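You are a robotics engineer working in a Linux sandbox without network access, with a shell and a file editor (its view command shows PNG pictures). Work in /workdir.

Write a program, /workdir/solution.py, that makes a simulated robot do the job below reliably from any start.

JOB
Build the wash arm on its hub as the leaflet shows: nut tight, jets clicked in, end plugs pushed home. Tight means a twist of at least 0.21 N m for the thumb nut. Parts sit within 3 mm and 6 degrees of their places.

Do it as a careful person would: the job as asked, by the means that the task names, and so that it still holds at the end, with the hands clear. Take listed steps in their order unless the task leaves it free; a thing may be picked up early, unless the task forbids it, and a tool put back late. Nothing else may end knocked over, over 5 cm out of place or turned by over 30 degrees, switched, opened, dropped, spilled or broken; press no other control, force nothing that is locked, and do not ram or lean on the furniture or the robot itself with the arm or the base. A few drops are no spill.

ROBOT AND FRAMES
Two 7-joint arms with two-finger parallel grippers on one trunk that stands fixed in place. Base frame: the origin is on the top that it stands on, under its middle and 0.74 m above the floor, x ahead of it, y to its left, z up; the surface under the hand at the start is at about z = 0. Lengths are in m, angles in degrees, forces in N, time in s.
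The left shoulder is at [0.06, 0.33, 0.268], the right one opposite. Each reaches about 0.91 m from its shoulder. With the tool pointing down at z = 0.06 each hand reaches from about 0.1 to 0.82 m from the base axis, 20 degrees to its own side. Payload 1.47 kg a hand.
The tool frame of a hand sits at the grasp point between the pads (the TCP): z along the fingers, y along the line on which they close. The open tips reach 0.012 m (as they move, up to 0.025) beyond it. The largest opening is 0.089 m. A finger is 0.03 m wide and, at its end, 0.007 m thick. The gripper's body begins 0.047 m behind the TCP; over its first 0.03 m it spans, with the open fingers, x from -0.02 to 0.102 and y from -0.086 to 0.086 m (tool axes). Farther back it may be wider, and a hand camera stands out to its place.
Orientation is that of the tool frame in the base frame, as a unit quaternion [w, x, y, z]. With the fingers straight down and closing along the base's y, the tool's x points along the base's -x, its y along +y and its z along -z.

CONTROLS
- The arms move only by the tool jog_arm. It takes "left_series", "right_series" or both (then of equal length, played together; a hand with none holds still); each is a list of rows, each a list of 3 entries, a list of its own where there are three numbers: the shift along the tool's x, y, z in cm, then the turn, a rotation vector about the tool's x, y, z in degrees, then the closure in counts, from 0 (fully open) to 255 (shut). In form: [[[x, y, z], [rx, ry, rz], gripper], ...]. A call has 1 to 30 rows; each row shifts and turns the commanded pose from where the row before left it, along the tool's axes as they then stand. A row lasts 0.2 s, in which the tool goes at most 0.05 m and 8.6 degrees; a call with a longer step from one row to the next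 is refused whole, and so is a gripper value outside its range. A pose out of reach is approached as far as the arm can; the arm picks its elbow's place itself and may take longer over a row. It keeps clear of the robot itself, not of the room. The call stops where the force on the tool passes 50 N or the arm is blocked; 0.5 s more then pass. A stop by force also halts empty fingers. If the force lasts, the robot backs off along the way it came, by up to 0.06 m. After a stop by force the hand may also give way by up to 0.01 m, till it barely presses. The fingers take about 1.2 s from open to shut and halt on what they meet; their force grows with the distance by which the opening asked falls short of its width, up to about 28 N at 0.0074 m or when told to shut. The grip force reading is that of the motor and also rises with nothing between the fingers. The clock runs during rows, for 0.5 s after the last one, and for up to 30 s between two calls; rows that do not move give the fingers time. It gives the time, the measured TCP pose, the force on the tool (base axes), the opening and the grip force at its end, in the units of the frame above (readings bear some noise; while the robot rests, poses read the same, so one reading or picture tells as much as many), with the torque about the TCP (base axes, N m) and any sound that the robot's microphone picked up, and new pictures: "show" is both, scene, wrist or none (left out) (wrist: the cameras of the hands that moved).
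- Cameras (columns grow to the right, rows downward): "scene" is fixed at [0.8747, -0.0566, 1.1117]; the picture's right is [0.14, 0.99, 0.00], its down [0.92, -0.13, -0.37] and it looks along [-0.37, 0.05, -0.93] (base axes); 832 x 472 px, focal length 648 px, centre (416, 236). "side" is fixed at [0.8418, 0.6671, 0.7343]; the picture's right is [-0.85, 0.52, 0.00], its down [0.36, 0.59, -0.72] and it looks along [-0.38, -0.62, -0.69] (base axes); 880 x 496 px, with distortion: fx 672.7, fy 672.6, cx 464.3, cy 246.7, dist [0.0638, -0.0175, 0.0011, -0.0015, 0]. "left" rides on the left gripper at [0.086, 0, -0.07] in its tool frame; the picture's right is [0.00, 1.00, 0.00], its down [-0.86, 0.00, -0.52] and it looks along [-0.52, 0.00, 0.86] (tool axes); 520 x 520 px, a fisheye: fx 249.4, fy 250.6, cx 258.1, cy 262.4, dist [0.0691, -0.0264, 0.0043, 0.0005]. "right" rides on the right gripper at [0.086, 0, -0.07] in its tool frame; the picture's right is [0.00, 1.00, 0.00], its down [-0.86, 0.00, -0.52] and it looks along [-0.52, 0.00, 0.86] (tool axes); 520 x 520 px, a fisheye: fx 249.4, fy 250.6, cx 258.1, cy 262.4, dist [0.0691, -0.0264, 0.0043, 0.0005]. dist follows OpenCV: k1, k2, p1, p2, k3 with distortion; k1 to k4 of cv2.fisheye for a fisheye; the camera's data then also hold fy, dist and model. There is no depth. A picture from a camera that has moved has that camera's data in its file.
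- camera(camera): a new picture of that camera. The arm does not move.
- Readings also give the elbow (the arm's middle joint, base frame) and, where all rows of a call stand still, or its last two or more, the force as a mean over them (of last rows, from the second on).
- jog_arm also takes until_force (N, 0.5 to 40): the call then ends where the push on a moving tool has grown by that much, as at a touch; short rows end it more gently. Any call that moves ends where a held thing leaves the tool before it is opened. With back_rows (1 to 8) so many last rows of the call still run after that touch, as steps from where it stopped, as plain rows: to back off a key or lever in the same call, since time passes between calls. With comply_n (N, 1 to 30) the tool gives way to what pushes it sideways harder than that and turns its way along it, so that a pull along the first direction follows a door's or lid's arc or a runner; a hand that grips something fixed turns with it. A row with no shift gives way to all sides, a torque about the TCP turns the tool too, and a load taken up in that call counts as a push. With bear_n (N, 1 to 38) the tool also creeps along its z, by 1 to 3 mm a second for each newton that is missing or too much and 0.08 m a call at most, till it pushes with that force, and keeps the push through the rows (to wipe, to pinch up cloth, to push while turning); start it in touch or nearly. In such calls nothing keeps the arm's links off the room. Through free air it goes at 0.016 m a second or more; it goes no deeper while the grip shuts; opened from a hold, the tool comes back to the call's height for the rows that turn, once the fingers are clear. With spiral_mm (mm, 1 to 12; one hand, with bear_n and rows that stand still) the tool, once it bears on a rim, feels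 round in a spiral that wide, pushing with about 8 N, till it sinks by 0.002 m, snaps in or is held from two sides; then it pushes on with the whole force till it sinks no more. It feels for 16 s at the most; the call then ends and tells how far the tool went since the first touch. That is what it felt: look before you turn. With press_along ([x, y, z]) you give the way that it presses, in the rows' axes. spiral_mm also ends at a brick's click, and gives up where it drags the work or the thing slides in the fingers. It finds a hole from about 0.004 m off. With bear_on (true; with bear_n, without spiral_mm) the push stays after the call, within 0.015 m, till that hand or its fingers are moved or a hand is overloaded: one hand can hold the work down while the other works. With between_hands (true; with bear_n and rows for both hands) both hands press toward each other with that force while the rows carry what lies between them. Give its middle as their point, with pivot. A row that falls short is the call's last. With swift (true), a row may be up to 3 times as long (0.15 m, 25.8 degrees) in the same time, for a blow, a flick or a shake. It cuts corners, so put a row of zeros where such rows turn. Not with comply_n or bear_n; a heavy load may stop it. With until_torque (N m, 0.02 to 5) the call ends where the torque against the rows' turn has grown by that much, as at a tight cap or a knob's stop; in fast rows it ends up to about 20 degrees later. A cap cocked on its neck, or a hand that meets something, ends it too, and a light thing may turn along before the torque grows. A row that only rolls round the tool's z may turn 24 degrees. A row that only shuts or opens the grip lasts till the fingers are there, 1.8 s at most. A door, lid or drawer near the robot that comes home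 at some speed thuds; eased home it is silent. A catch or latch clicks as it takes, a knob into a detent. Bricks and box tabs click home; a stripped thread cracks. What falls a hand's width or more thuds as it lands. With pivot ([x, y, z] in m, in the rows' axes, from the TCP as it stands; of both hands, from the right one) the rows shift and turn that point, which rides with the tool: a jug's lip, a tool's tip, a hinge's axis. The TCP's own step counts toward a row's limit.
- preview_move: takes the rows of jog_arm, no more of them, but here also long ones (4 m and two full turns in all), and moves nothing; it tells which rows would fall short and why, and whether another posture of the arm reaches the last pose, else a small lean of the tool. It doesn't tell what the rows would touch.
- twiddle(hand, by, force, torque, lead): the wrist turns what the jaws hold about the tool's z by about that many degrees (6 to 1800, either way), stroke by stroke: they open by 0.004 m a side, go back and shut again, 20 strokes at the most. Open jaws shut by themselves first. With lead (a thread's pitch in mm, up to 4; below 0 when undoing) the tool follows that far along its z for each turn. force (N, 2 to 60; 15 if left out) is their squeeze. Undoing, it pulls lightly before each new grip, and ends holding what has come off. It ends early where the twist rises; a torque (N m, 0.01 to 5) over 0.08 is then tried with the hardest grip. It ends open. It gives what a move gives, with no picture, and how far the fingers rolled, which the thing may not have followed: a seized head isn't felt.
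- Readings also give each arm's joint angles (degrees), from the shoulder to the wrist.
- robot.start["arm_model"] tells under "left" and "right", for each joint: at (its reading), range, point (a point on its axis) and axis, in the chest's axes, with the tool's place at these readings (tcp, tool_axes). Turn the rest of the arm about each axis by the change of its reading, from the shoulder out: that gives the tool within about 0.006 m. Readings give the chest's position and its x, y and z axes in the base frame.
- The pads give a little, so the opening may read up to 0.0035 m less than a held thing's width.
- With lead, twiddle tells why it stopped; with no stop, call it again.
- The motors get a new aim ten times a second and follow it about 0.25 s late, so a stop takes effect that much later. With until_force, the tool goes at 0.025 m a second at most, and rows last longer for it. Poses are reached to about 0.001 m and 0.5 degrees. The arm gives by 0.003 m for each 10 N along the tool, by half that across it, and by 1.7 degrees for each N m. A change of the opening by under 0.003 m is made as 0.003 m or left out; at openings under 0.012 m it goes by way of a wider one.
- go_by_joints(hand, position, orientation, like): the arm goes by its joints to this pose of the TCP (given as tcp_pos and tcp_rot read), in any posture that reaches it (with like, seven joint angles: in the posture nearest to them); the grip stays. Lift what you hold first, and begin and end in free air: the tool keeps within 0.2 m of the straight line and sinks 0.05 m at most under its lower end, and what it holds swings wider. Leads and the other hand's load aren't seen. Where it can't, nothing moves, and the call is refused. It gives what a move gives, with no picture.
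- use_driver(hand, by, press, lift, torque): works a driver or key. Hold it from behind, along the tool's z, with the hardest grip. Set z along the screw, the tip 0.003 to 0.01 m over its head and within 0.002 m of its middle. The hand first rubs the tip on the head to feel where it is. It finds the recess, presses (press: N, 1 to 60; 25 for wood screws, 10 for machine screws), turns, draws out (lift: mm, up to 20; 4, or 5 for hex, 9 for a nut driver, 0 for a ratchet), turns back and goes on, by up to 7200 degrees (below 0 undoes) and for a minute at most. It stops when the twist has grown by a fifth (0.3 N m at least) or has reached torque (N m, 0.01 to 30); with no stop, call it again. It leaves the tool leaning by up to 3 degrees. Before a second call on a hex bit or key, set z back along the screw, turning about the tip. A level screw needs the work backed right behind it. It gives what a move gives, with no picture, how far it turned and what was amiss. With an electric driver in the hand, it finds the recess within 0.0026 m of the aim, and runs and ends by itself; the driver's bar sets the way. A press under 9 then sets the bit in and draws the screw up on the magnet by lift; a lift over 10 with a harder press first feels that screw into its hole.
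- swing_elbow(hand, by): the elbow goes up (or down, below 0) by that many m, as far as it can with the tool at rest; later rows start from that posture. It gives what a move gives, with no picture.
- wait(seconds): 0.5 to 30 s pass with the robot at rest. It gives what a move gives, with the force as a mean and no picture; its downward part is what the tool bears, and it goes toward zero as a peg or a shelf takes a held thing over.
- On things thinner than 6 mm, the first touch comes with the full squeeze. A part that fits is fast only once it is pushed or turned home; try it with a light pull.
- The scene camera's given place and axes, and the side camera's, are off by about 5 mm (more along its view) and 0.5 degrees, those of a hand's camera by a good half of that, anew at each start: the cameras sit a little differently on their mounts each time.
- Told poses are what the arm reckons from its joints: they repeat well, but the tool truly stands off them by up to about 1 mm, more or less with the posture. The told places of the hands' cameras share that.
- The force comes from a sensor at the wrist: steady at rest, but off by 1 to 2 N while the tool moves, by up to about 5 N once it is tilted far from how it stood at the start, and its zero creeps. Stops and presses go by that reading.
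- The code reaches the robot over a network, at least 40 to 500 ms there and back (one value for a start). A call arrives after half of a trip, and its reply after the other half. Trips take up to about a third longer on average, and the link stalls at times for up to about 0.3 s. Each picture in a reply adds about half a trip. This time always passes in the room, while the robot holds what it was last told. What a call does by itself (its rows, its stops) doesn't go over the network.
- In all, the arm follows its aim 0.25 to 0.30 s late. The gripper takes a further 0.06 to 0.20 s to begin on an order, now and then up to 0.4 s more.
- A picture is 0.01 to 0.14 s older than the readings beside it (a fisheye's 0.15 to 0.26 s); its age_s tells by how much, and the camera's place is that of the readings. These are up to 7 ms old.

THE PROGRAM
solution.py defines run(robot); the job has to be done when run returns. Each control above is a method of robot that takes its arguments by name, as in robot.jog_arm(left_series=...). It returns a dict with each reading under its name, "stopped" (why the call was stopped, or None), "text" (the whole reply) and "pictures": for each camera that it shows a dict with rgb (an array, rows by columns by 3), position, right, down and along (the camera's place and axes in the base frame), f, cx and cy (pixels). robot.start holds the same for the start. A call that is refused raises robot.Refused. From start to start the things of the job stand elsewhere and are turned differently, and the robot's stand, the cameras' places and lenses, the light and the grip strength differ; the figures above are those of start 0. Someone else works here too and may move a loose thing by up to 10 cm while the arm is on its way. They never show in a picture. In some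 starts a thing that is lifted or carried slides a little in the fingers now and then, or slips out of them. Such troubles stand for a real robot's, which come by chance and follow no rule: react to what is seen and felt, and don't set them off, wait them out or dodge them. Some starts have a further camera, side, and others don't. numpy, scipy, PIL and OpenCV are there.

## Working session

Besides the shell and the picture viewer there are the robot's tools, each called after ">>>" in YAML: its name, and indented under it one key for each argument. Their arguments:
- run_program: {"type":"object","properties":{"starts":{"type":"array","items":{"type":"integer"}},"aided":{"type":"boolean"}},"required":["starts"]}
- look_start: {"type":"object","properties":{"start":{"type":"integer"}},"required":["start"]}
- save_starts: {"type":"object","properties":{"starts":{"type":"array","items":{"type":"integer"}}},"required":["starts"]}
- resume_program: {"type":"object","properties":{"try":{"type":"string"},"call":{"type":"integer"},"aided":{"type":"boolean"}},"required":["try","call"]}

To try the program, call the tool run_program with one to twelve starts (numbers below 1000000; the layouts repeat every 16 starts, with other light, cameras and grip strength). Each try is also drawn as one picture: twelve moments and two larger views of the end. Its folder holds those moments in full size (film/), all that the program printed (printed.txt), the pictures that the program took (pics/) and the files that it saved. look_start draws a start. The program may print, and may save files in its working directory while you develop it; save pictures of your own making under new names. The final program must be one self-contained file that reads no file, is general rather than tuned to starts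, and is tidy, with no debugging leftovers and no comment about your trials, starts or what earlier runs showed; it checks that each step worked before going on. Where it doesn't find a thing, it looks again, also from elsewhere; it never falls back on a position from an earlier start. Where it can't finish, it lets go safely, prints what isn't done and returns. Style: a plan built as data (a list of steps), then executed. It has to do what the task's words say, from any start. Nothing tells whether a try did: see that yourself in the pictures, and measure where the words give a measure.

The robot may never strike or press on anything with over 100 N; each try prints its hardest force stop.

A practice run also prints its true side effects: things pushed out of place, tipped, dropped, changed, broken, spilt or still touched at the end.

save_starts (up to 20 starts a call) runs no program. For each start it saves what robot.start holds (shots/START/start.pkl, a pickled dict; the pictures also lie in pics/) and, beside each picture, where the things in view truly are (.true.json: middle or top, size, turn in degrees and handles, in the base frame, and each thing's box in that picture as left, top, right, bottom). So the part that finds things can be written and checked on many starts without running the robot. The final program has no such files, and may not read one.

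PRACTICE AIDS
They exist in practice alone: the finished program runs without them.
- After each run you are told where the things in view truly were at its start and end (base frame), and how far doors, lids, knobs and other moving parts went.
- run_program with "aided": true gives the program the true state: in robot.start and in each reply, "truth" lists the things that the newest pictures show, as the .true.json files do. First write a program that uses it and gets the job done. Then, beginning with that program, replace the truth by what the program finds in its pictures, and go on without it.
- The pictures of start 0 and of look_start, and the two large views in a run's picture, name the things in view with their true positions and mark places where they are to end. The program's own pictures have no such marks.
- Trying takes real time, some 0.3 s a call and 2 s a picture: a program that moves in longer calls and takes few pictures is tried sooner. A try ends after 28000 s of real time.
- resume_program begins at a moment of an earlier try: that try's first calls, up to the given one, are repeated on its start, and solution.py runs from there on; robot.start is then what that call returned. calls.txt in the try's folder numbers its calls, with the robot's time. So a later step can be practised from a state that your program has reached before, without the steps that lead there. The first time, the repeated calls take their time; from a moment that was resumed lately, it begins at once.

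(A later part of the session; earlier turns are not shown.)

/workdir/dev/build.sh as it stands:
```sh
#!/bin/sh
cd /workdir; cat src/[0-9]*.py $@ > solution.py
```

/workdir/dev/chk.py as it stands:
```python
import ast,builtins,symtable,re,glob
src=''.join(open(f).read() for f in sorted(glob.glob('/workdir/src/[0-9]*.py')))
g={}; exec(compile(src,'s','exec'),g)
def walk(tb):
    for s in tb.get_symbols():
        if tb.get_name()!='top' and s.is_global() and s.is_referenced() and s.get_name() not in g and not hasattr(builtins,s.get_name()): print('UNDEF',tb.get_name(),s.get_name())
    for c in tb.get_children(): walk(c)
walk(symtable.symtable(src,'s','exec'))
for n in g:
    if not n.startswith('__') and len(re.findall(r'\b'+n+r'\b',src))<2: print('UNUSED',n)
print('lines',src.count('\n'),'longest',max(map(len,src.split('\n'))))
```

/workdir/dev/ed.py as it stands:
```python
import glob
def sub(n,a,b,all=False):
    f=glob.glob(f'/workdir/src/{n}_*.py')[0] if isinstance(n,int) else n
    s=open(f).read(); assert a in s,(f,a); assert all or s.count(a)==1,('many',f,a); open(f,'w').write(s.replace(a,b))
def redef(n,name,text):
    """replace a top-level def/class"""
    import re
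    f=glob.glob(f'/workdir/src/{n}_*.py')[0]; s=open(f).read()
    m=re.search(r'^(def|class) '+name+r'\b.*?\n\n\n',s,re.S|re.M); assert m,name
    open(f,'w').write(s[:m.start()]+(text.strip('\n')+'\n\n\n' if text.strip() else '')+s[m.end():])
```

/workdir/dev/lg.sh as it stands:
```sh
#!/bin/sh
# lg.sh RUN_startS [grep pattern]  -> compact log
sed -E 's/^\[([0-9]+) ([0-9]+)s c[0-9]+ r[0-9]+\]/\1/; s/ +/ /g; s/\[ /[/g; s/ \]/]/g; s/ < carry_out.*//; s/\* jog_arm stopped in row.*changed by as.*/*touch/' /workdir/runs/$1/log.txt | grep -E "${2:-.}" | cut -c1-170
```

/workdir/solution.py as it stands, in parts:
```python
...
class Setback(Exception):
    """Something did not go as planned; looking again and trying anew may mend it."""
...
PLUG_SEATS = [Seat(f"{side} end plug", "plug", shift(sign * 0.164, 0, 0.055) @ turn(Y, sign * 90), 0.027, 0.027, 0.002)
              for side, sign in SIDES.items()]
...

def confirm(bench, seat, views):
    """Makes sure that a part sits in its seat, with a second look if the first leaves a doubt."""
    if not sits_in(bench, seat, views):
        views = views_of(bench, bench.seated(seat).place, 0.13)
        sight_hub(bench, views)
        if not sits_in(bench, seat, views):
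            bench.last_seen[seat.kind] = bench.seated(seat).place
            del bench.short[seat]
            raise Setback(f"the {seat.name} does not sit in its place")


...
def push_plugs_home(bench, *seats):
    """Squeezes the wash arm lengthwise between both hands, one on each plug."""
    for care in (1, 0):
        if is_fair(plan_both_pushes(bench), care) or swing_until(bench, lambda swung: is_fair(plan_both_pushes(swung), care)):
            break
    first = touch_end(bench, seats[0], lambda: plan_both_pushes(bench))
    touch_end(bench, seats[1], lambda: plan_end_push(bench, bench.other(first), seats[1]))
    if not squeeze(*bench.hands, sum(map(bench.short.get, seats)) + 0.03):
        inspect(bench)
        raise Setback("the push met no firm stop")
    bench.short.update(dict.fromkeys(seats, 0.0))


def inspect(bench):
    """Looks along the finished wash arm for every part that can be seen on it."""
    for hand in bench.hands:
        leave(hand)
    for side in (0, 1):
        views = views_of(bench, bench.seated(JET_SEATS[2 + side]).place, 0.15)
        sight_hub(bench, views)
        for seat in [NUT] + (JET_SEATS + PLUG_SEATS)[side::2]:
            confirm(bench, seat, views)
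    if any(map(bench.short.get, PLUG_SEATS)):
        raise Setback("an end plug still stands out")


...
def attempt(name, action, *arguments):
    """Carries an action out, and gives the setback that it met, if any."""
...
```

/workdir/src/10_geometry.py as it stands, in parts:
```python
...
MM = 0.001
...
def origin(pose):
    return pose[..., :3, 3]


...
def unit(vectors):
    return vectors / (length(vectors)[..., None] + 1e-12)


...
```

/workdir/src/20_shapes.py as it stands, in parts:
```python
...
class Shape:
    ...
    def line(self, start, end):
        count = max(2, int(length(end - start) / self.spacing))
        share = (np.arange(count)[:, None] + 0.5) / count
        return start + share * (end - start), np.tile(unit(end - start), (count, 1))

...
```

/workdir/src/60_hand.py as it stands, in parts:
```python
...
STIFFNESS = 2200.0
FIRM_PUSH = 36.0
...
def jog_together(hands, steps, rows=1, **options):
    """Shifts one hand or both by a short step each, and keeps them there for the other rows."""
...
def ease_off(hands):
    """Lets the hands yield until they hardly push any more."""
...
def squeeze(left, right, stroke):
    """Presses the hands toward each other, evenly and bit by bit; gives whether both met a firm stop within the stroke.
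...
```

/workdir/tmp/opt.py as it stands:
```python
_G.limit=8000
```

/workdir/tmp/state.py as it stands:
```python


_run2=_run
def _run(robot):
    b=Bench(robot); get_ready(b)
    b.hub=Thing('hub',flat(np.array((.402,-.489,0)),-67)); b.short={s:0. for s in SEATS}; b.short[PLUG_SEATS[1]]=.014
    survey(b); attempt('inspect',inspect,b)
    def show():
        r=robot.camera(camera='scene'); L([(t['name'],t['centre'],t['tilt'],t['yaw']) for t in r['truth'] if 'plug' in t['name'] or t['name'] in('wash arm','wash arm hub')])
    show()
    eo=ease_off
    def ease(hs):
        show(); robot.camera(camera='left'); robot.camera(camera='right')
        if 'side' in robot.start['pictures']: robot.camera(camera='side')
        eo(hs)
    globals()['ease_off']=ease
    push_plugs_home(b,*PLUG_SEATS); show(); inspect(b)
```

>>> resume_program:
  try: "030_start111"
  call: 640
  aided: true

```text
start 111: the program ran to its end; ended at 1777 s after 26 calls; force stops 0; side effects: none; picture: runs/032_start111/film.png
truly, at the start (base frame, m): wash arm hub middle [0.403, -0.489, 0.047], turned -143.0 degrees; bearing ring middle [0.562, -0.277, 0.013], turned 89.0 degrees; wash arm middle [0.481, -0.78, 0.025], turned -132.0 degrees; end plug middle [0.359, -0.291, 0.029], turned 85.0 degrees; end plug middle [0.344, -0.173, 0.029], turned 178.0 degrees; brass spacer middle [0.54, -0.23, 0.022], turned 89.0 degrees; blue jet middle [0.3, -0.225, 0.008], turned -19.0 degrees; blue jet middle [0.393, -0.118, 0.008], turned 0.0 degrees; red jet middle [0.515, -0.27, 0.021], turned 90.0 degrees; blue jet middle [0.465, -0.17, 0.021], turned 90.0 degrees; blue jet middle [0.515, -0.17, 0.021], turned 90.0 degrees; red jet middle [0.509, -0.322, 0.008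], turned 26.0 degrees; thumb nut middle [0.328, -0.122, 0.013], turned -176.0 degrees; blue saucer middle [0.33, 0.05, 0.018], turned 90.0 degrees; wash arm leaflet middle [0.154, -0.641, 0.133], turned 87.0 degrees; green drying board middle [0.43, -0.22, 0.013], turned 90.0 degrees
truly, at the end (base frame, m): wash arm hub middle [0.402, -0.489, 0.047], turned -143.0 degrees; bearing ring middle [0.402, -0.489, 0.035], turned 6.0 degrees; wash arm middle [0.402, -0.489, 0.055], turned -67.0 degrees; end plug middle [0.333, -0.324, 0.054], turned 114.0 degrees; end plug middle [0.465, -0.641, 0.055], turned -67.0 degrees; brass spacer middle [0.401, -0.49, 0.076], turned 51.0 degrees; blue jet middle [0.436, -0.571, 0.069], turned 14.0 degrees; blue jet middle [0.367, -0.407, 0.069], turned -14.0 degrees; red jet middle [0.452, -0.609, 0.069], turned 21.0 degrees; blue jet middle [0.42, -0.533, 0.069], turned 23.0 degrees; blue jet middle [0.383, -0.445, 0.069], turned -9.0 degrees; red jet middle [0.352, -0.369, 0.069], turned 19.0 degrees; thumb nut middle [0.402, -0.489, 0.088], turned 77.0 degrees; green drying board middle [0.43, -0.22, 0.013], turned 90.0 degrees; wash arm leaflet middle [0.154, -0.641, 0.133], turned 87.0 degrees
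_run
    survey(b); inspect(b)
               ~~~~~~~^^^
  File "solution.py", line 2212, in inspect
    raise Setback("an end plug still stands out")
<run_path>.Setback: an end plug still stands out

calls 26 clock 1776 cpu 25 real 126
```

```bash
cd /workdir; sed -i "s/survey(b); inspect(b)/survey(b); attempt('inspect',inspect,b)/; s/push_plugs_home(b,\*PLUG_SEATS); show()/push_plugs_home(b,*PLUG_SEATS); show(); inspect(b)/" tmp/state.py; dev/build.sh dev/log.py tmp/opt.py tmp/state.py; grep -c "attempt('inspect'" solution.py
```

```text
1
```

>>> resume_program:
  try: "030_start111"
  call: 640
  aided: true

```text
start 111: the program ran to its end; ended at 1864 s after 69 calls; force stops 0; side effects: none; picture: runs/033_start111/film.png
truly, at the start (base frame, m): wash arm hub middle [0.403, -0.489, 0.047], turned -143.0 degrees; bearing ring middle [0.562, -0.277, 0.013], turned 89.0 degrees; wash arm middle [0.481, -0.78, 0.025], turned -132.0 degrees; end plug middle [0.359, -0.291, 0.029], turned 85.0 degrees; end plug middle [0.344, -0.173, 0.029], turned 178.0 degrees; brass spacer middle [0.54, -0.23, 0.022], turned 89.0 degrees; blue jet middle [0.3, -0.225, 0.008], turned -19.0 degrees; blue jet middle [0.393, -0.118, 0.008], turned 0.0 degrees; red jet middle [0.515, -0.27, 0.021], turned 90.0 degrees; blue jet middle [0.465, -0.17, 0.021], turned 90.0 degrees; blue jet middle [0.515, -0.17, 0.021], turned 90.0 degrees; red jet middle [0.509, -0.322, 0.008], turned 26.0 degrees; thumb nut middle [0.328, -0.122, 0.013], turned -176.0 degrees; blue saucer middle [0.33, 0.05, 0.018], turned 90.0 degrees; wash arm leaflet middle [0.154, -0.641, 0.133], turned 87.0 degrees; green drying board middle [0.43, -0.22, 0.013], turned 90.0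 degrees
truly, at the end (base frame, m): wash arm hub middle [0.401, -0.489, 0.047], turned -143.0 degrees; bearing ring middle [0.402, -0.489, 0.035], turned 6.0 degrees; wash arm middle [0.401, -0.489, 0.055], turned -66.0 degrees; end plug middle [0.335, -0.338, 0.055], turned 114.0 degrees; end plug middle [0.468, -0.64, 0.055], turned -66.0 degrees; brass spacer middle [0.401, -0.489, 0.076], turned 51.0 degrees; blue jet middle [0.437, -0.571, 0.069], turned 15.0 degrees; blue jet middle [0.366, -0.407, 0.069], turned -13.0 degrees; red jet middle [0.454, -0.608, 0.069], turned 22.0 degrees; blue jet middle [0.421, -0.533, 0.069], turned 24.0 degrees; blue jet middle [0.382, -0.445, 0.069], turned -8.0 degrees; red jet middle [0.349, -0.37, 0.069], turned 20.0 degrees; thumb nut middle [0.401, -0.489, 0.088], turned 77.0 degrees; green drying board middle [0.43, -0.22, 0.013], turned 90.0 degrees; wash arm leaflet middle [0.154, -0.641, 0.133], turned 87.0 degrees
Could not inspect: an end plug still stands out.
calls 69 clock 1864 cpu 34 real 352
```

```bash
cd /workdir; dev/lg.sh 033_start111 'push|feel|squeezed|\*|end plug' | cut -c1-150; grep "end plug'" runs/033_start111/log.txt | sed -n 2p | cut -c1-300;  ls runs/033_start111/pics | grep png | tail -9 | tr '\n' ' '
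```

```text
23 sits first end plug True plug [463.4 -640.3 55.] t90 h-67.5 s0.00 ERR[-1.6 0.7 0.] (t0 y-67.0) 0.15 short 0.0
26 sits second end plug True plug [332.6 -325.8 55.] t90 h112.6 s0.00 ERR[-0.4 -1.8 1.] (t3 y114.0) 0.42 short 13.2
26 SETBACK an end plug still stands out < inspect < attempt < _run < run < <module> < _run_code < _run_module_as_main
27 [('wash arm hub', [0.402, -0.489, 0.047], 0, -143.0), ('wash arm', [0.402, -0.489, 0.055], 0, -67.0), ('end plug', [0.333, -0.324, 0.054], 3, 114.0
34 *touch
34 feel 2.5 short 7.0 F[0. -2.3 0.8]
43 *touch
43 feel 2.5 short 5.6 F[1.1 0.1 -0.8]
44 push [314.9 -285. 70.9] F[-1. 6.3 0.] [479. -674.9 73.5] F[2.6 -6.7 1.2]
45 push [315.5 -285.4 70.4] F[-4.6 13.5 0.7] [478.2 -674.7 74.5] F[4.3 -12.8 1.5]
46 push [315.8 -285.7 70.6] F[-7.8 20.4 2.5] [477.9 -674.6 74.6] F[7.2 -20.3 3.9]
47 push [318.8 -290.7 72.3] F[-7.1 19.5 1.2] [477.6 -674.4 73.7] F[11.5 -29.5 3.2]
48 push [321.3 -298.2 71.7] F[-11.5 29.8 4.7] [478.9 -673.4 75.2] F[12.7 -32. 6.8]
49 push [320.7 -299. 72.5] F[-13.1 34.6 7.] [479.4 -673.9 74.5] F[13.6 -33.2 9.3]
50 push [321.6 -298.7 74.1] F[-12.5 32.4 7.2] [478.7 -674.3 73.1] F[14. -34.7 10.2]
51 [('wash arm hub', [0.402, -0.489, 0.047], 0, -143.0), ('wash arm', [0.402, -0.49, 0.055], 0, -67.0), ('end plug', [0.337, -0.338, 0.054], 0, 113.0)
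54 push [321.5 -296.4 82.5] F[1.2 -0.9 -0.4] [480.8 -673.6 65.7] F[3.4 -11.5 5.7]
55 push [322.3 -296. 82.4] F[1.4 -0.9 -0.4] [481.5 -673.7 64.1] F[1. -4.9 3.5]
56 push [322.2 -296.5 82.3] F[1.5 0.8 -0.2] [481.4 -673.7 63.6] F[0.7 -2.8 2.4]
56 squeezed True
57 [('wash arm hub', [0.401, -0.489, 0.047], 0, -143.0), ('wash arm', [0.401, -0.489, 0.055], 2, -66.0), ('end plug', [0.335, -0.338, 0.06], 2, 114.0)
66 sits first end plug True plug [466. -639. 55.] t90 h-66.4 s0.00 ERR[-2. 1. 0.] (t0 y-66.0) 0.15 short 0.0
69 sits second end plug True plug [334.7 -339.4 55.] t90 h113.6 s0.00 ERR[-0.3 -1.4 0.] (t0 y114.0) 0.20 short 0.0
[51 1831s c31 r278] [('wash arm hub', [0.402, -0.489, 0.047], 0, -143.0), ('wash arm', [0.402, -0.49, 0.055], 0, -67.0), ('end plug', [0.337, -0.338, 0.054], 0, 113.0), ('end plug', [0.466, -0.642, 0.056], 1, -67.0)]
734_left.png 745_scene.png 746_left.png 747_right.png 751_scene.png 759_right.png 760_right.png 762_right.png 763_right.png 
```

```bash
cd /workdir; python3 - <<'E'
import glob,re,numpy as np
for d in sorted(glob.glob('/workdir/runs/02[89]_*')):
    rows=[]
    for l in open(d+'/log.txt'):
        if ' push ' in l and l.count('F[')==2:
            v=[np.array([float(x) for x in m.split()]) for m in re.findall(r'\[([-\d. ]+)\]',l)]
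            a=v[2]-v[0]; s=np.linalg.norm(a); a/=s
            rows.append((s,-v[1]@a,v[3]@a,v[2][2]-v[0][2]))
    if rows:
        k=int(np.argmin([r[0] for r in rows]))
        print(d[-7:],' '.join(f'{r[0]-rows[k][0]:.0f}:{r[1]:.0f}/{r[2]:.0f}' for r in rows[:k+1]),f'dz{rows[k][3]-rows[0][3]:.0f}')
E
python3 - <<'E'
exec(open('/workdir/dev/ed.py').read())
redef(60,'squeeze','''def squeeze(left, right, stroke):
    """Presses the hands toward each other, evenly and bit by bit; gives whether both met a firm stop within the stroke.

    The arms bend aside under load, which would cock what is pushed, so each hand is led back to the line.
    """
    def places():
        return np.array([origin(left.pose), origin(right.pose)])

    def pushes():
        return np.maximum([-left.contact_force, right.contact_force] @ along, 0)

    def close_in(force):
        before = places()
        steps = np.cross(along, np.cross(along, before - start)) + np.diff(pushes()) / STIFFNESS * along
        jog_together([left, right], steps, 6, between_hands=True, bear_n=float(force),
                     pivot=((before[0] - before[1]) / 2 @ right.aim[:3, :3]).tolist())
        return (1, -1) @ (places() - before) @ along

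    start, firm = places(), 0
    along = unit(start[1] - start[0])
    for _ in range(20):
        travel = close_in(min(pushes().mean() + 7, FIRM_PUSH))
        stroke -= travel
        firm = (firm + (pushes().min() > FIRM_PUSH - 3)) * (travel < MM)
        if firm == 2 or stroke < 0:
            break
    for share in (0.67, 0.33) if firm == 2 else ():
        close_in(share * FIRM_PUSH)
    ease_off([left, right])
    return firm == 2
''')
E
dev/build.sh dev/log.py tmp/opt.py tmp/state.py
```

```text
start80 41:8/9 35:14/15 25:22/15 16:26/26 14:30/37 0:29/42 0:40/33 0:34/37 0:37/36 dz-3
start81 21:9/9 20:18/17 20:28/24 12:36/24 0:42/28 0:34/38 dz10
start83 41:9/9 38:17/16 31:28/20 0:28/28 0:38/35 dz10
start84 40:10/8 32:17/15 18:22/20 0:33/20 0:38/34 dz6
start87 43:8/9 39:14/20 26:20/23 6:22/29 0:36/31 0:34/37 dz-5
start89 39:9/9 31:16/13 5:16/14 1:23/25 0:35/30 dz9
start92 37:8/10 33:16/16 13:18/13 5:18/28 0:32/32 0:35/37 dz5
start93 29:9/8 17:10/15 16:28/16 1:42/20 0:29/41 0:41/32 0:34/38 dz13
start82 39:6/12 34:15/16 17:20/17 7:21/30 1:27/39 1:1/3 1:8/13 1:16/21 0:24/29 0:32/39 0:37/35 dz-10
start85 37:10/8 28:16/14 3:16/17 0:27/27 0:37/34 0:35/37 dz6
start86 20:8/9 19:15/20 10:18/32 0:28/41 0:38/34 0:36/36 dz-7
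start88 34:10/8 18:14/11 1:22/16 0:29/28 0:39/33 dz7
start91 37:11/8 28:11/20 14:23/20 8:40/23 0:37/35 dz9
start94 42:7/10 38:15/18 26:27/17 12:24/36 0:29/44 0:39/33 dz-7
start95 39:13/6 36:18/18 19:23/19 2:26/25 0:35/31 0:38/35 dz9
```

>>> resume_program:
  try: "030_start111"
  call: 640
  aided: true

```text
start 111: the program ran to its end; ended at 1869 s after 73 calls; force stops 0; side effects: none; picture: runs/034_start111/film.png
truly, at the start (base frame, m): wash arm hub middle [0.403, -0.489, 0.047], turned -143.0 degrees; bearing ring middle [0.562, -0.277, 0.013], turned 89.0 degrees; wash arm middle [0.481, -0.78, 0.025], turned -132.0 degrees; end plug middle [0.359, -0.291, 0.029], turned 85.0 degrees; end plug middle [0.344, -0.173, 0.029], turned 178.0 degrees; brass spacer middle [0.54, -0.23, 0.022], turned 89.0 degrees; blue jet middle [0.3, -0.225, 0.008], turned -19.0 degrees; blue jet middle [0.393, -0.118, 0.008], turned 0.0 degrees; red jet middle [0.515, -0.27, 0.021], turned 90.0 degrees; blue jet middle [0.465, -0.17, 0.021], turned 90.0 degrees; blue jet middle [0.515, -0.17, 0.021], turned 90.0 degrees; red jet middle [0.509, -0.322, 0.008], turned 26.0 degrees; thumb nut middle [0.328, -0.122, 0.013], turned -176.0 degrees; blue saucer middle [0.33, 0.05, 0.018], turned 90.0 degrees; wash arm leaflet middle [0.154, -0.641, 0.133], turned 87.0 degrees; green drying board middle [0.43, -0.22, 0.013], turned 90.0 degrees
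truly, at the end (base frame, m): wash arm hub middle [0.402, -0.489, 0.047], turned -143.0 degrees; bearing ring middle [0.401, -0.489, 0.035], turned 6.0 degrees; wash arm middle [0.401, -0.489, 0.055], turned -67.0 degrees; end plug middle [0.336, -0.337, 0.055], turned 113.0 degrees; end plug middle [0.467, -0.641, 0.055], turned -67.0 degrees; brass spacer middle [0.401, -0.489, 0.076], turned 51.0 degrees; blue jet middle [0.437, -0.571, 0.069], turned 15.0 degrees; blue jet middle [0.366, -0.407, 0.069], turned -14.0 degrees; red jet middle [0.453, -0.608, 0.069], turned 22.0 degrees; blue jet middle [0.42, -0.533, 0.069], turned 23.0 degrees; blue jet middle [0.383, -0.445, 0.069], turned -8.0 degrees; red jet middle [0.35, -0.37, 0.069], turned 20.0 degrees; thumb nut middle [0.402, -0.489, 0.088], turned 77.0 degrees; green drying board middle [0.43, -0.22, 0.013], turned 90.0 degrees; wash arm leaflet middle [0.154, -0.641, 0.133], turned 87.0 degrees
Could not inspect: an end plug still stands out.
calls 73 clock 1869 cpu 30 real 395
```

```bash
cd /workdir; dev/lg.sh 034_start111 'push|squeezed' | cut -c1-150; grep "end plug'" runs/034_start111/log.txt | tail -1 | cut -c1-300; cat runs/030_start104/printed.txt; grep -c . runs/030_start104/calls.txt; grep -h SETBACK runs/02[89]*/log.txt | sed 's/.*SETBACK//; s/<.*//' | sort | uniq -c
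```

```text
44 push [314.8 -285.5 70.6] F[-1.9 8.6 -0.2] [479. -674.4 73.9] F[2.6 -7.4 0.6]
45 push [316.1 -285. 70.3] F[-4.7 14.1 0.2] [477.7 -674.7 74.5] F[6.2 -16.3 1.4]
46 push [315.8 -288. 71.5] F[-7.3 19.5 0.9] [478.4 -674.3 74.3] F[8.2 -21.6 2.7]
47 push [320.9 -294.6 73.7] F[-6.1 18.6 0.6] [477.2 -674.3 74.] F[12.9 -31.9 2.]
48 push [320.1 -299.2 72.5] F[-14.9 37.3 8.6] [480.5 -673.4 74.6] F[10.9 -27.2 9.1]
49 push [323.1 -297.3 72.4] F[-10.6 29. 5.9] [476.6 -674.1 74.4] F[15.1 -38.2 8.1]
50 push [319.9 -299.3 75.] F[-14.4 36.8 10.6] [481.1 -673.4 71.7] F[12.6 -30.4 12.2]
51 push [321.6 -297.9 73.3] F[-12.5 31.9 9.5] [478.3 -673.9 73.1] F[14.5 -36.2 12.7]
52 push [321.2 -298.3 74.4] F[-13.6 35.1 12.2] [478.9 -673.8 72.] F[13.4 -32.7 14.4]
53 push [320.9 -297.7 77.7] F[-7.6 19. 10.9] [479.3 -674.1 67.9] F[9.3 -25.8 15.3]
54 push [320.9 -297. 71.5] F[-2. 6.4 3.9] [479.6 -674.3 61.5] F[4.7 -14.6 7.4]
58 push [320.7 -295.2 71.3] F[1.2 -1. 0.3] [480.2 -674.2 59.8] F[2.8 -8.3 3.6]
59 push [321.1 -294.9 71.7] F[1.3 -0.6 -0.3] [480.4 -674.3 58.3] F[0.7 -4.1 3.]
60 push [321.1 -295. 71.6] F[1.4 -0.6 -0.4] [480.4 -673.9 56.9] F[-0.5 -0.8 1.1]
60 squeezed True
[61 1841s c28 r357] [('wash arm hub', [0.402, -0.489, 0.047], 0, -143.0), ('wash arm', [0.401, -0.489, 0.055], 0, -67.0), ('end plug', [0.336, -0.337, 0.055], 0, 113.0), ('end plug', [0.467, -0.641, 0.055], 0, -67.0)]
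Could not fit the inner jet on the second side: the fingers met something on their way to the blue jet.
Could not fit the inner jet on the second side: no hand can get there.
Could not fit the middle jet on the first side: the fingers met something on their way to the blue jet.
The wash arm is built.
705
      4  it found no way there; nothing moved 
      6  no hand can get there 
      9  the blue jet is not where it was 
      5  the blue jet slipped out of the fingers 
      1  the second end plug does not go in 
      1  the spacer slipped out of the fingers 
```

```bash
cd /workdir; python3 - <<'E'
exec(open('/workdir/dev/ed.py').read())
sub(60,'''        before = places()
        steps = np.cross(along, np.cross(along, before - start)) + np.diff(pushes()) / STIFFNESS * along
''','''        before, bent = places(), np.array([left.contact_force, right.contact_force]) / STIFFNESS
        steps = np.cross(along, np.cross(start + bent - before, along)) + bent.mean(0) @ along * along
''')
E
dev/build.sh dev/log.py tmp/opt.py tmp/state.py
```

```text
(no output)
```

>>> resume_program:
  try: "030_start111"
  call: 640
  aided: true

```text
start 111: the program ran to its end; ended at 1867 s after 71 calls; force stops 0; side effects: none; picture: runs/035_start111/film.png
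truly, at the start (base frame, m): wash arm hub middle [0.403, -0.489, 0.047], turned -143.0 degrees; bearing ring middle [0.562, -0.277, 0.013], turned 89.0 degrees; wash arm middle [0.481, -0.78, 0.025], turned -132.0 degrees; end plug middle [0.359, -0.291, 0.029], turned 85.0 degrees; end plug middle [0.344, -0.173, 0.029], turned 178.0 degrees; brass spacer middle [0.54, -0.23, 0.022], turned 89.0 degrees; blue jet middle [0.3, -0.225, 0.008], turned -19.0 degrees; blue jet middle [0.393, -0.118, 0.008], turned 0.0 degrees; red jet middle [0.515, -0.27, 0.021], turned 90.0 degrees; blue jet middle [0.465, -0.17, 0.021], turned 90.0 degrees; blue jet middle [0.515, -0.17, 0.021], turned 90.0 degrees; red jet middle [0.509, -0.322, 0.008], turned 26.0 degrees; thumb nut middle [0.328, -0.122, 0.013], turned -176.0 degrees; blue saucer middle [0.33, 0.05, 0.018], turned 90.0 degrees; wash arm leaflet middle [0.154, -0.641, 0.133], turned 87.0 degrees; green drying board middle [0.43, -0.22, 0.013], turned 90.0 degrees
truly, at the end (base frame, m): wash arm hub middle [0.402, -0.489, 0.047], turned -143.0 degrees; bearing ring middle [0.401, -0.489, 0.035], turned 6.0 degrees; wash arm middle [0.402, -0.489, 0.055], turned -67.0 degrees; end plug middle [0.336, -0.338, 0.055], turned 113.0 degrees; end plug middle [0.467, -0.64, 0.055], turned -67.0 degrees; brass spacer middle [0.401, -0.489, 0.076], turned 51.0 degrees; blue jet middle [0.437, -0.571, 0.069], turned 15.0 degrees; blue jet middle [0.366, -0.407, 0.069], turned -13.0 degrees; red jet middle [0.453, -0.608, 0.069], turned 22.0 degrees; blue jet middle [0.421, -0.533, 0.069], turned 24.0 degrees; blue jet middle [0.382, -0.445, 0.069], turned -8.0 degrees; red jet middle [0.35, -0.37, 0.069], turned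 20.0 degrees; thumb nut middle [0.402, -0.489, 0.088], turned 77.0 degrees; green drying board middle [0.43, -0.22, 0.013], turned 90.0 degrees; wash arm leaflet middle [0.154, -0.641, 0.133], turned 87.0 degrees
Could not inspect: an end plug still stands out.
calls 71 clock 1866 cpu 35 real 371
```

```bash
cd /workdir; dev/lg.sh 035_start111 'push|squeezed' | cut -c1-150; grep "end plug'" runs/035_start111/log.txt | tail -1 | cut -c1-300; grep -n "def squeeze" -A36 src/60_hand.py
```

```text
44 push [314.6 -285.2 71.6] F[-1.7 7.3 -0.3] [478.8 -674.4 73.7] F[3. -8.4 0.6]
45 push [314.3 -285.8 71.1] F[-5.3 16.1 1.3] [479.2 -674.3 74.5] F[5.2 -13.5 2.]
46 push [315.6 -287.2 71.2] F[-7.3 19. 1.2] [478.3 -674.4 75.2] F[8. -22.2 2.6]
47 push [319.1 -293.7 73.6] F[-7.1 19.4 0.7] [478.1 -674.1 75.3] F[12. -31.1 2.2]
48 push [320.4 -298.6 72.2] F[-10.3 28.8 3.8] [479.2 -673.2 76.] F[14.6 -34.9 5.6]
49 push [320.1 -299.1 73.7] F[-12.8 33. 4.1] [479.3 -673.5 74.2] F[14.4 -34.4 6.7]
50 push [320.3 -299. 74.2] F[-13.4 33. 3.3] [479.5 -673.5 73.7] F[13.5 -34.2 5.9]
51 push [319.9 -298.3 78.8] F[-8. 19.2 1.5] [479.9 -673.7 68.6] F[9.1 -25.1 5.]
52 push [319.9 -297.8 78.8] F[-3.3 8.5 1.3] [480.1 -673.7 68.1] F[4.1 -13. 4.]
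56 push [319.5 -297.5 80.5] F[0.9 0. -0.7] [480.7 -673.9 66.5] F[1.7 -6.1 1.9]
57 push [319.4 -297.5 80.8] F[0.8 -0.2 -0.4] [480.9 -674.1 65.4] F[0.2 -3.1 2.5]
58 push [320. -296.4 80.8] F[1.4 -0.7 -0.2] [481.2 -673.9 65.1] F[-0.4 -1.5 1.6]
58 squeezed True
[59 1839s c32 r330] [('wash arm hub', [0.402, -0.489, 0.047], 0, -143.0), ('wash arm', [0.402, -0.489, 0.055], 1, -67.0), ('end plug', [0.336, -0.338, 0.059], 1, 113.0), ('end plug', [0.467, -0.64, 0.052], 1, -67.0)]
184:def squeeze(left, right, stroke):
185-    """Presses the hands toward each other, evenly and bit by bit; gives whether both met a firm stop within the stroke.
186-
187-    The arms bend aside under load, which would cock what is pushed, so each hand is led back to the line.
188-    """
189-    def places():
190-        return np.array([origin(left.pose), origin(right.pose)])
191-
192-    def pushes():
193-        return np.maximum([-left.contact_force, right.contact_force] @ along, 0)
194-
195-    def close_in(force):
196-        before, bent = places(), np.array([left.contact_force, right.contact_force]) / STIFFNESS
197-        steps = np.cross(along, np.cross(start + bent - before, along)) + bent.mean(0) @ along * along
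198-        jog_together([left, right], steps, 6, between_hands=True, bear_n=float(force),
199-                     pivot=((before[0] - before[1]) / 2 @ right.aim[:3, :3]).tolist())
200-        return (1, -1) @ (places() - before) @ along
201-
202-    start, firm = places(), 0
203-    along = unit(start[1] - start[0])
204-    for _ in range(20):
205-        travel = close_in(min(pushes().mean() + 7, FIRM_PUSH))
206-        stroke -= travel
207-        firm = (firm + (pushes().min() > FIRM_PUSH - 3)) * (travel < MM)
208-        if firm == 2 or stroke < 0:
209-            break
210-    for share in (0.67, 0.33) if firm == 2 else ():
211-        close_in(share * FIRM_PUSH)
212-    ease_off([left, right])
213-    return firm == 2
214-
215-
```

```bash
cd /workdir; python3 - <<'E'
exec(open('/workdir/dev/ed.py').read())
sub(60,'min(pushes().mean() + 7, FIRM_PUSH))','min(pushes().mean() + 7, FIRM_PUSH + 1.5))')
sub(60,'pushes().min() > FIRM_PUSH - 3','pushes().min() > FIRM_PUSH - 1.5')
sub(85,'''        inspect(bench)
        raise Setback("the push''','''        look_along(bench)
        raise Setback("the push''')
sub(85,'''def inspect(bench):
    """Looks along the finished wash arm''','''def look_along(bench):
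    """Looks along the wash arm''')
sub(85,'''            confirm(bench, seat, views)
    if any(map(bench.short.get, PLUG_SEATS)):''','''            confirm(bench, seat, views)


def inspect(bench):
    look_along(bench)
    if any(map(bench.short.get, PLUG_SEATS)):''')
E
dev/build.sh; python3 dev/chk.py; python3 -c "import ast;ast.parse(open('/workdir/solution.py').read())"; grep -n -i -E "open\(|pickle|truth|debug|start [0-9]|trial" solution.py; mkdir -p snap/036; cp src/*.py snap/036/; python3 -c "print([s%16 for s in (1200,1201,1204,1205,1206,1209,1213,1215,2003,2008)])"
```

```text
lines 2306 longest 144
475:    trials = np.mgrid[-10:10.1, -10:10.1, -16:16.1:2].reshape(3, -1).T * MM @ NOMINAL_MOUNT[:3, :3].T
476:    contrast = np.abs((sample(gradient, lens.project(points - trials[:, None])) * normals).sum(-1))
477:    mount = moved(NOMINAL_MOUNT, trials[contrast.mean(1).argmax()])
[0, 1, 4, 5, 6, 9, 13, 15, 3, 8]
```

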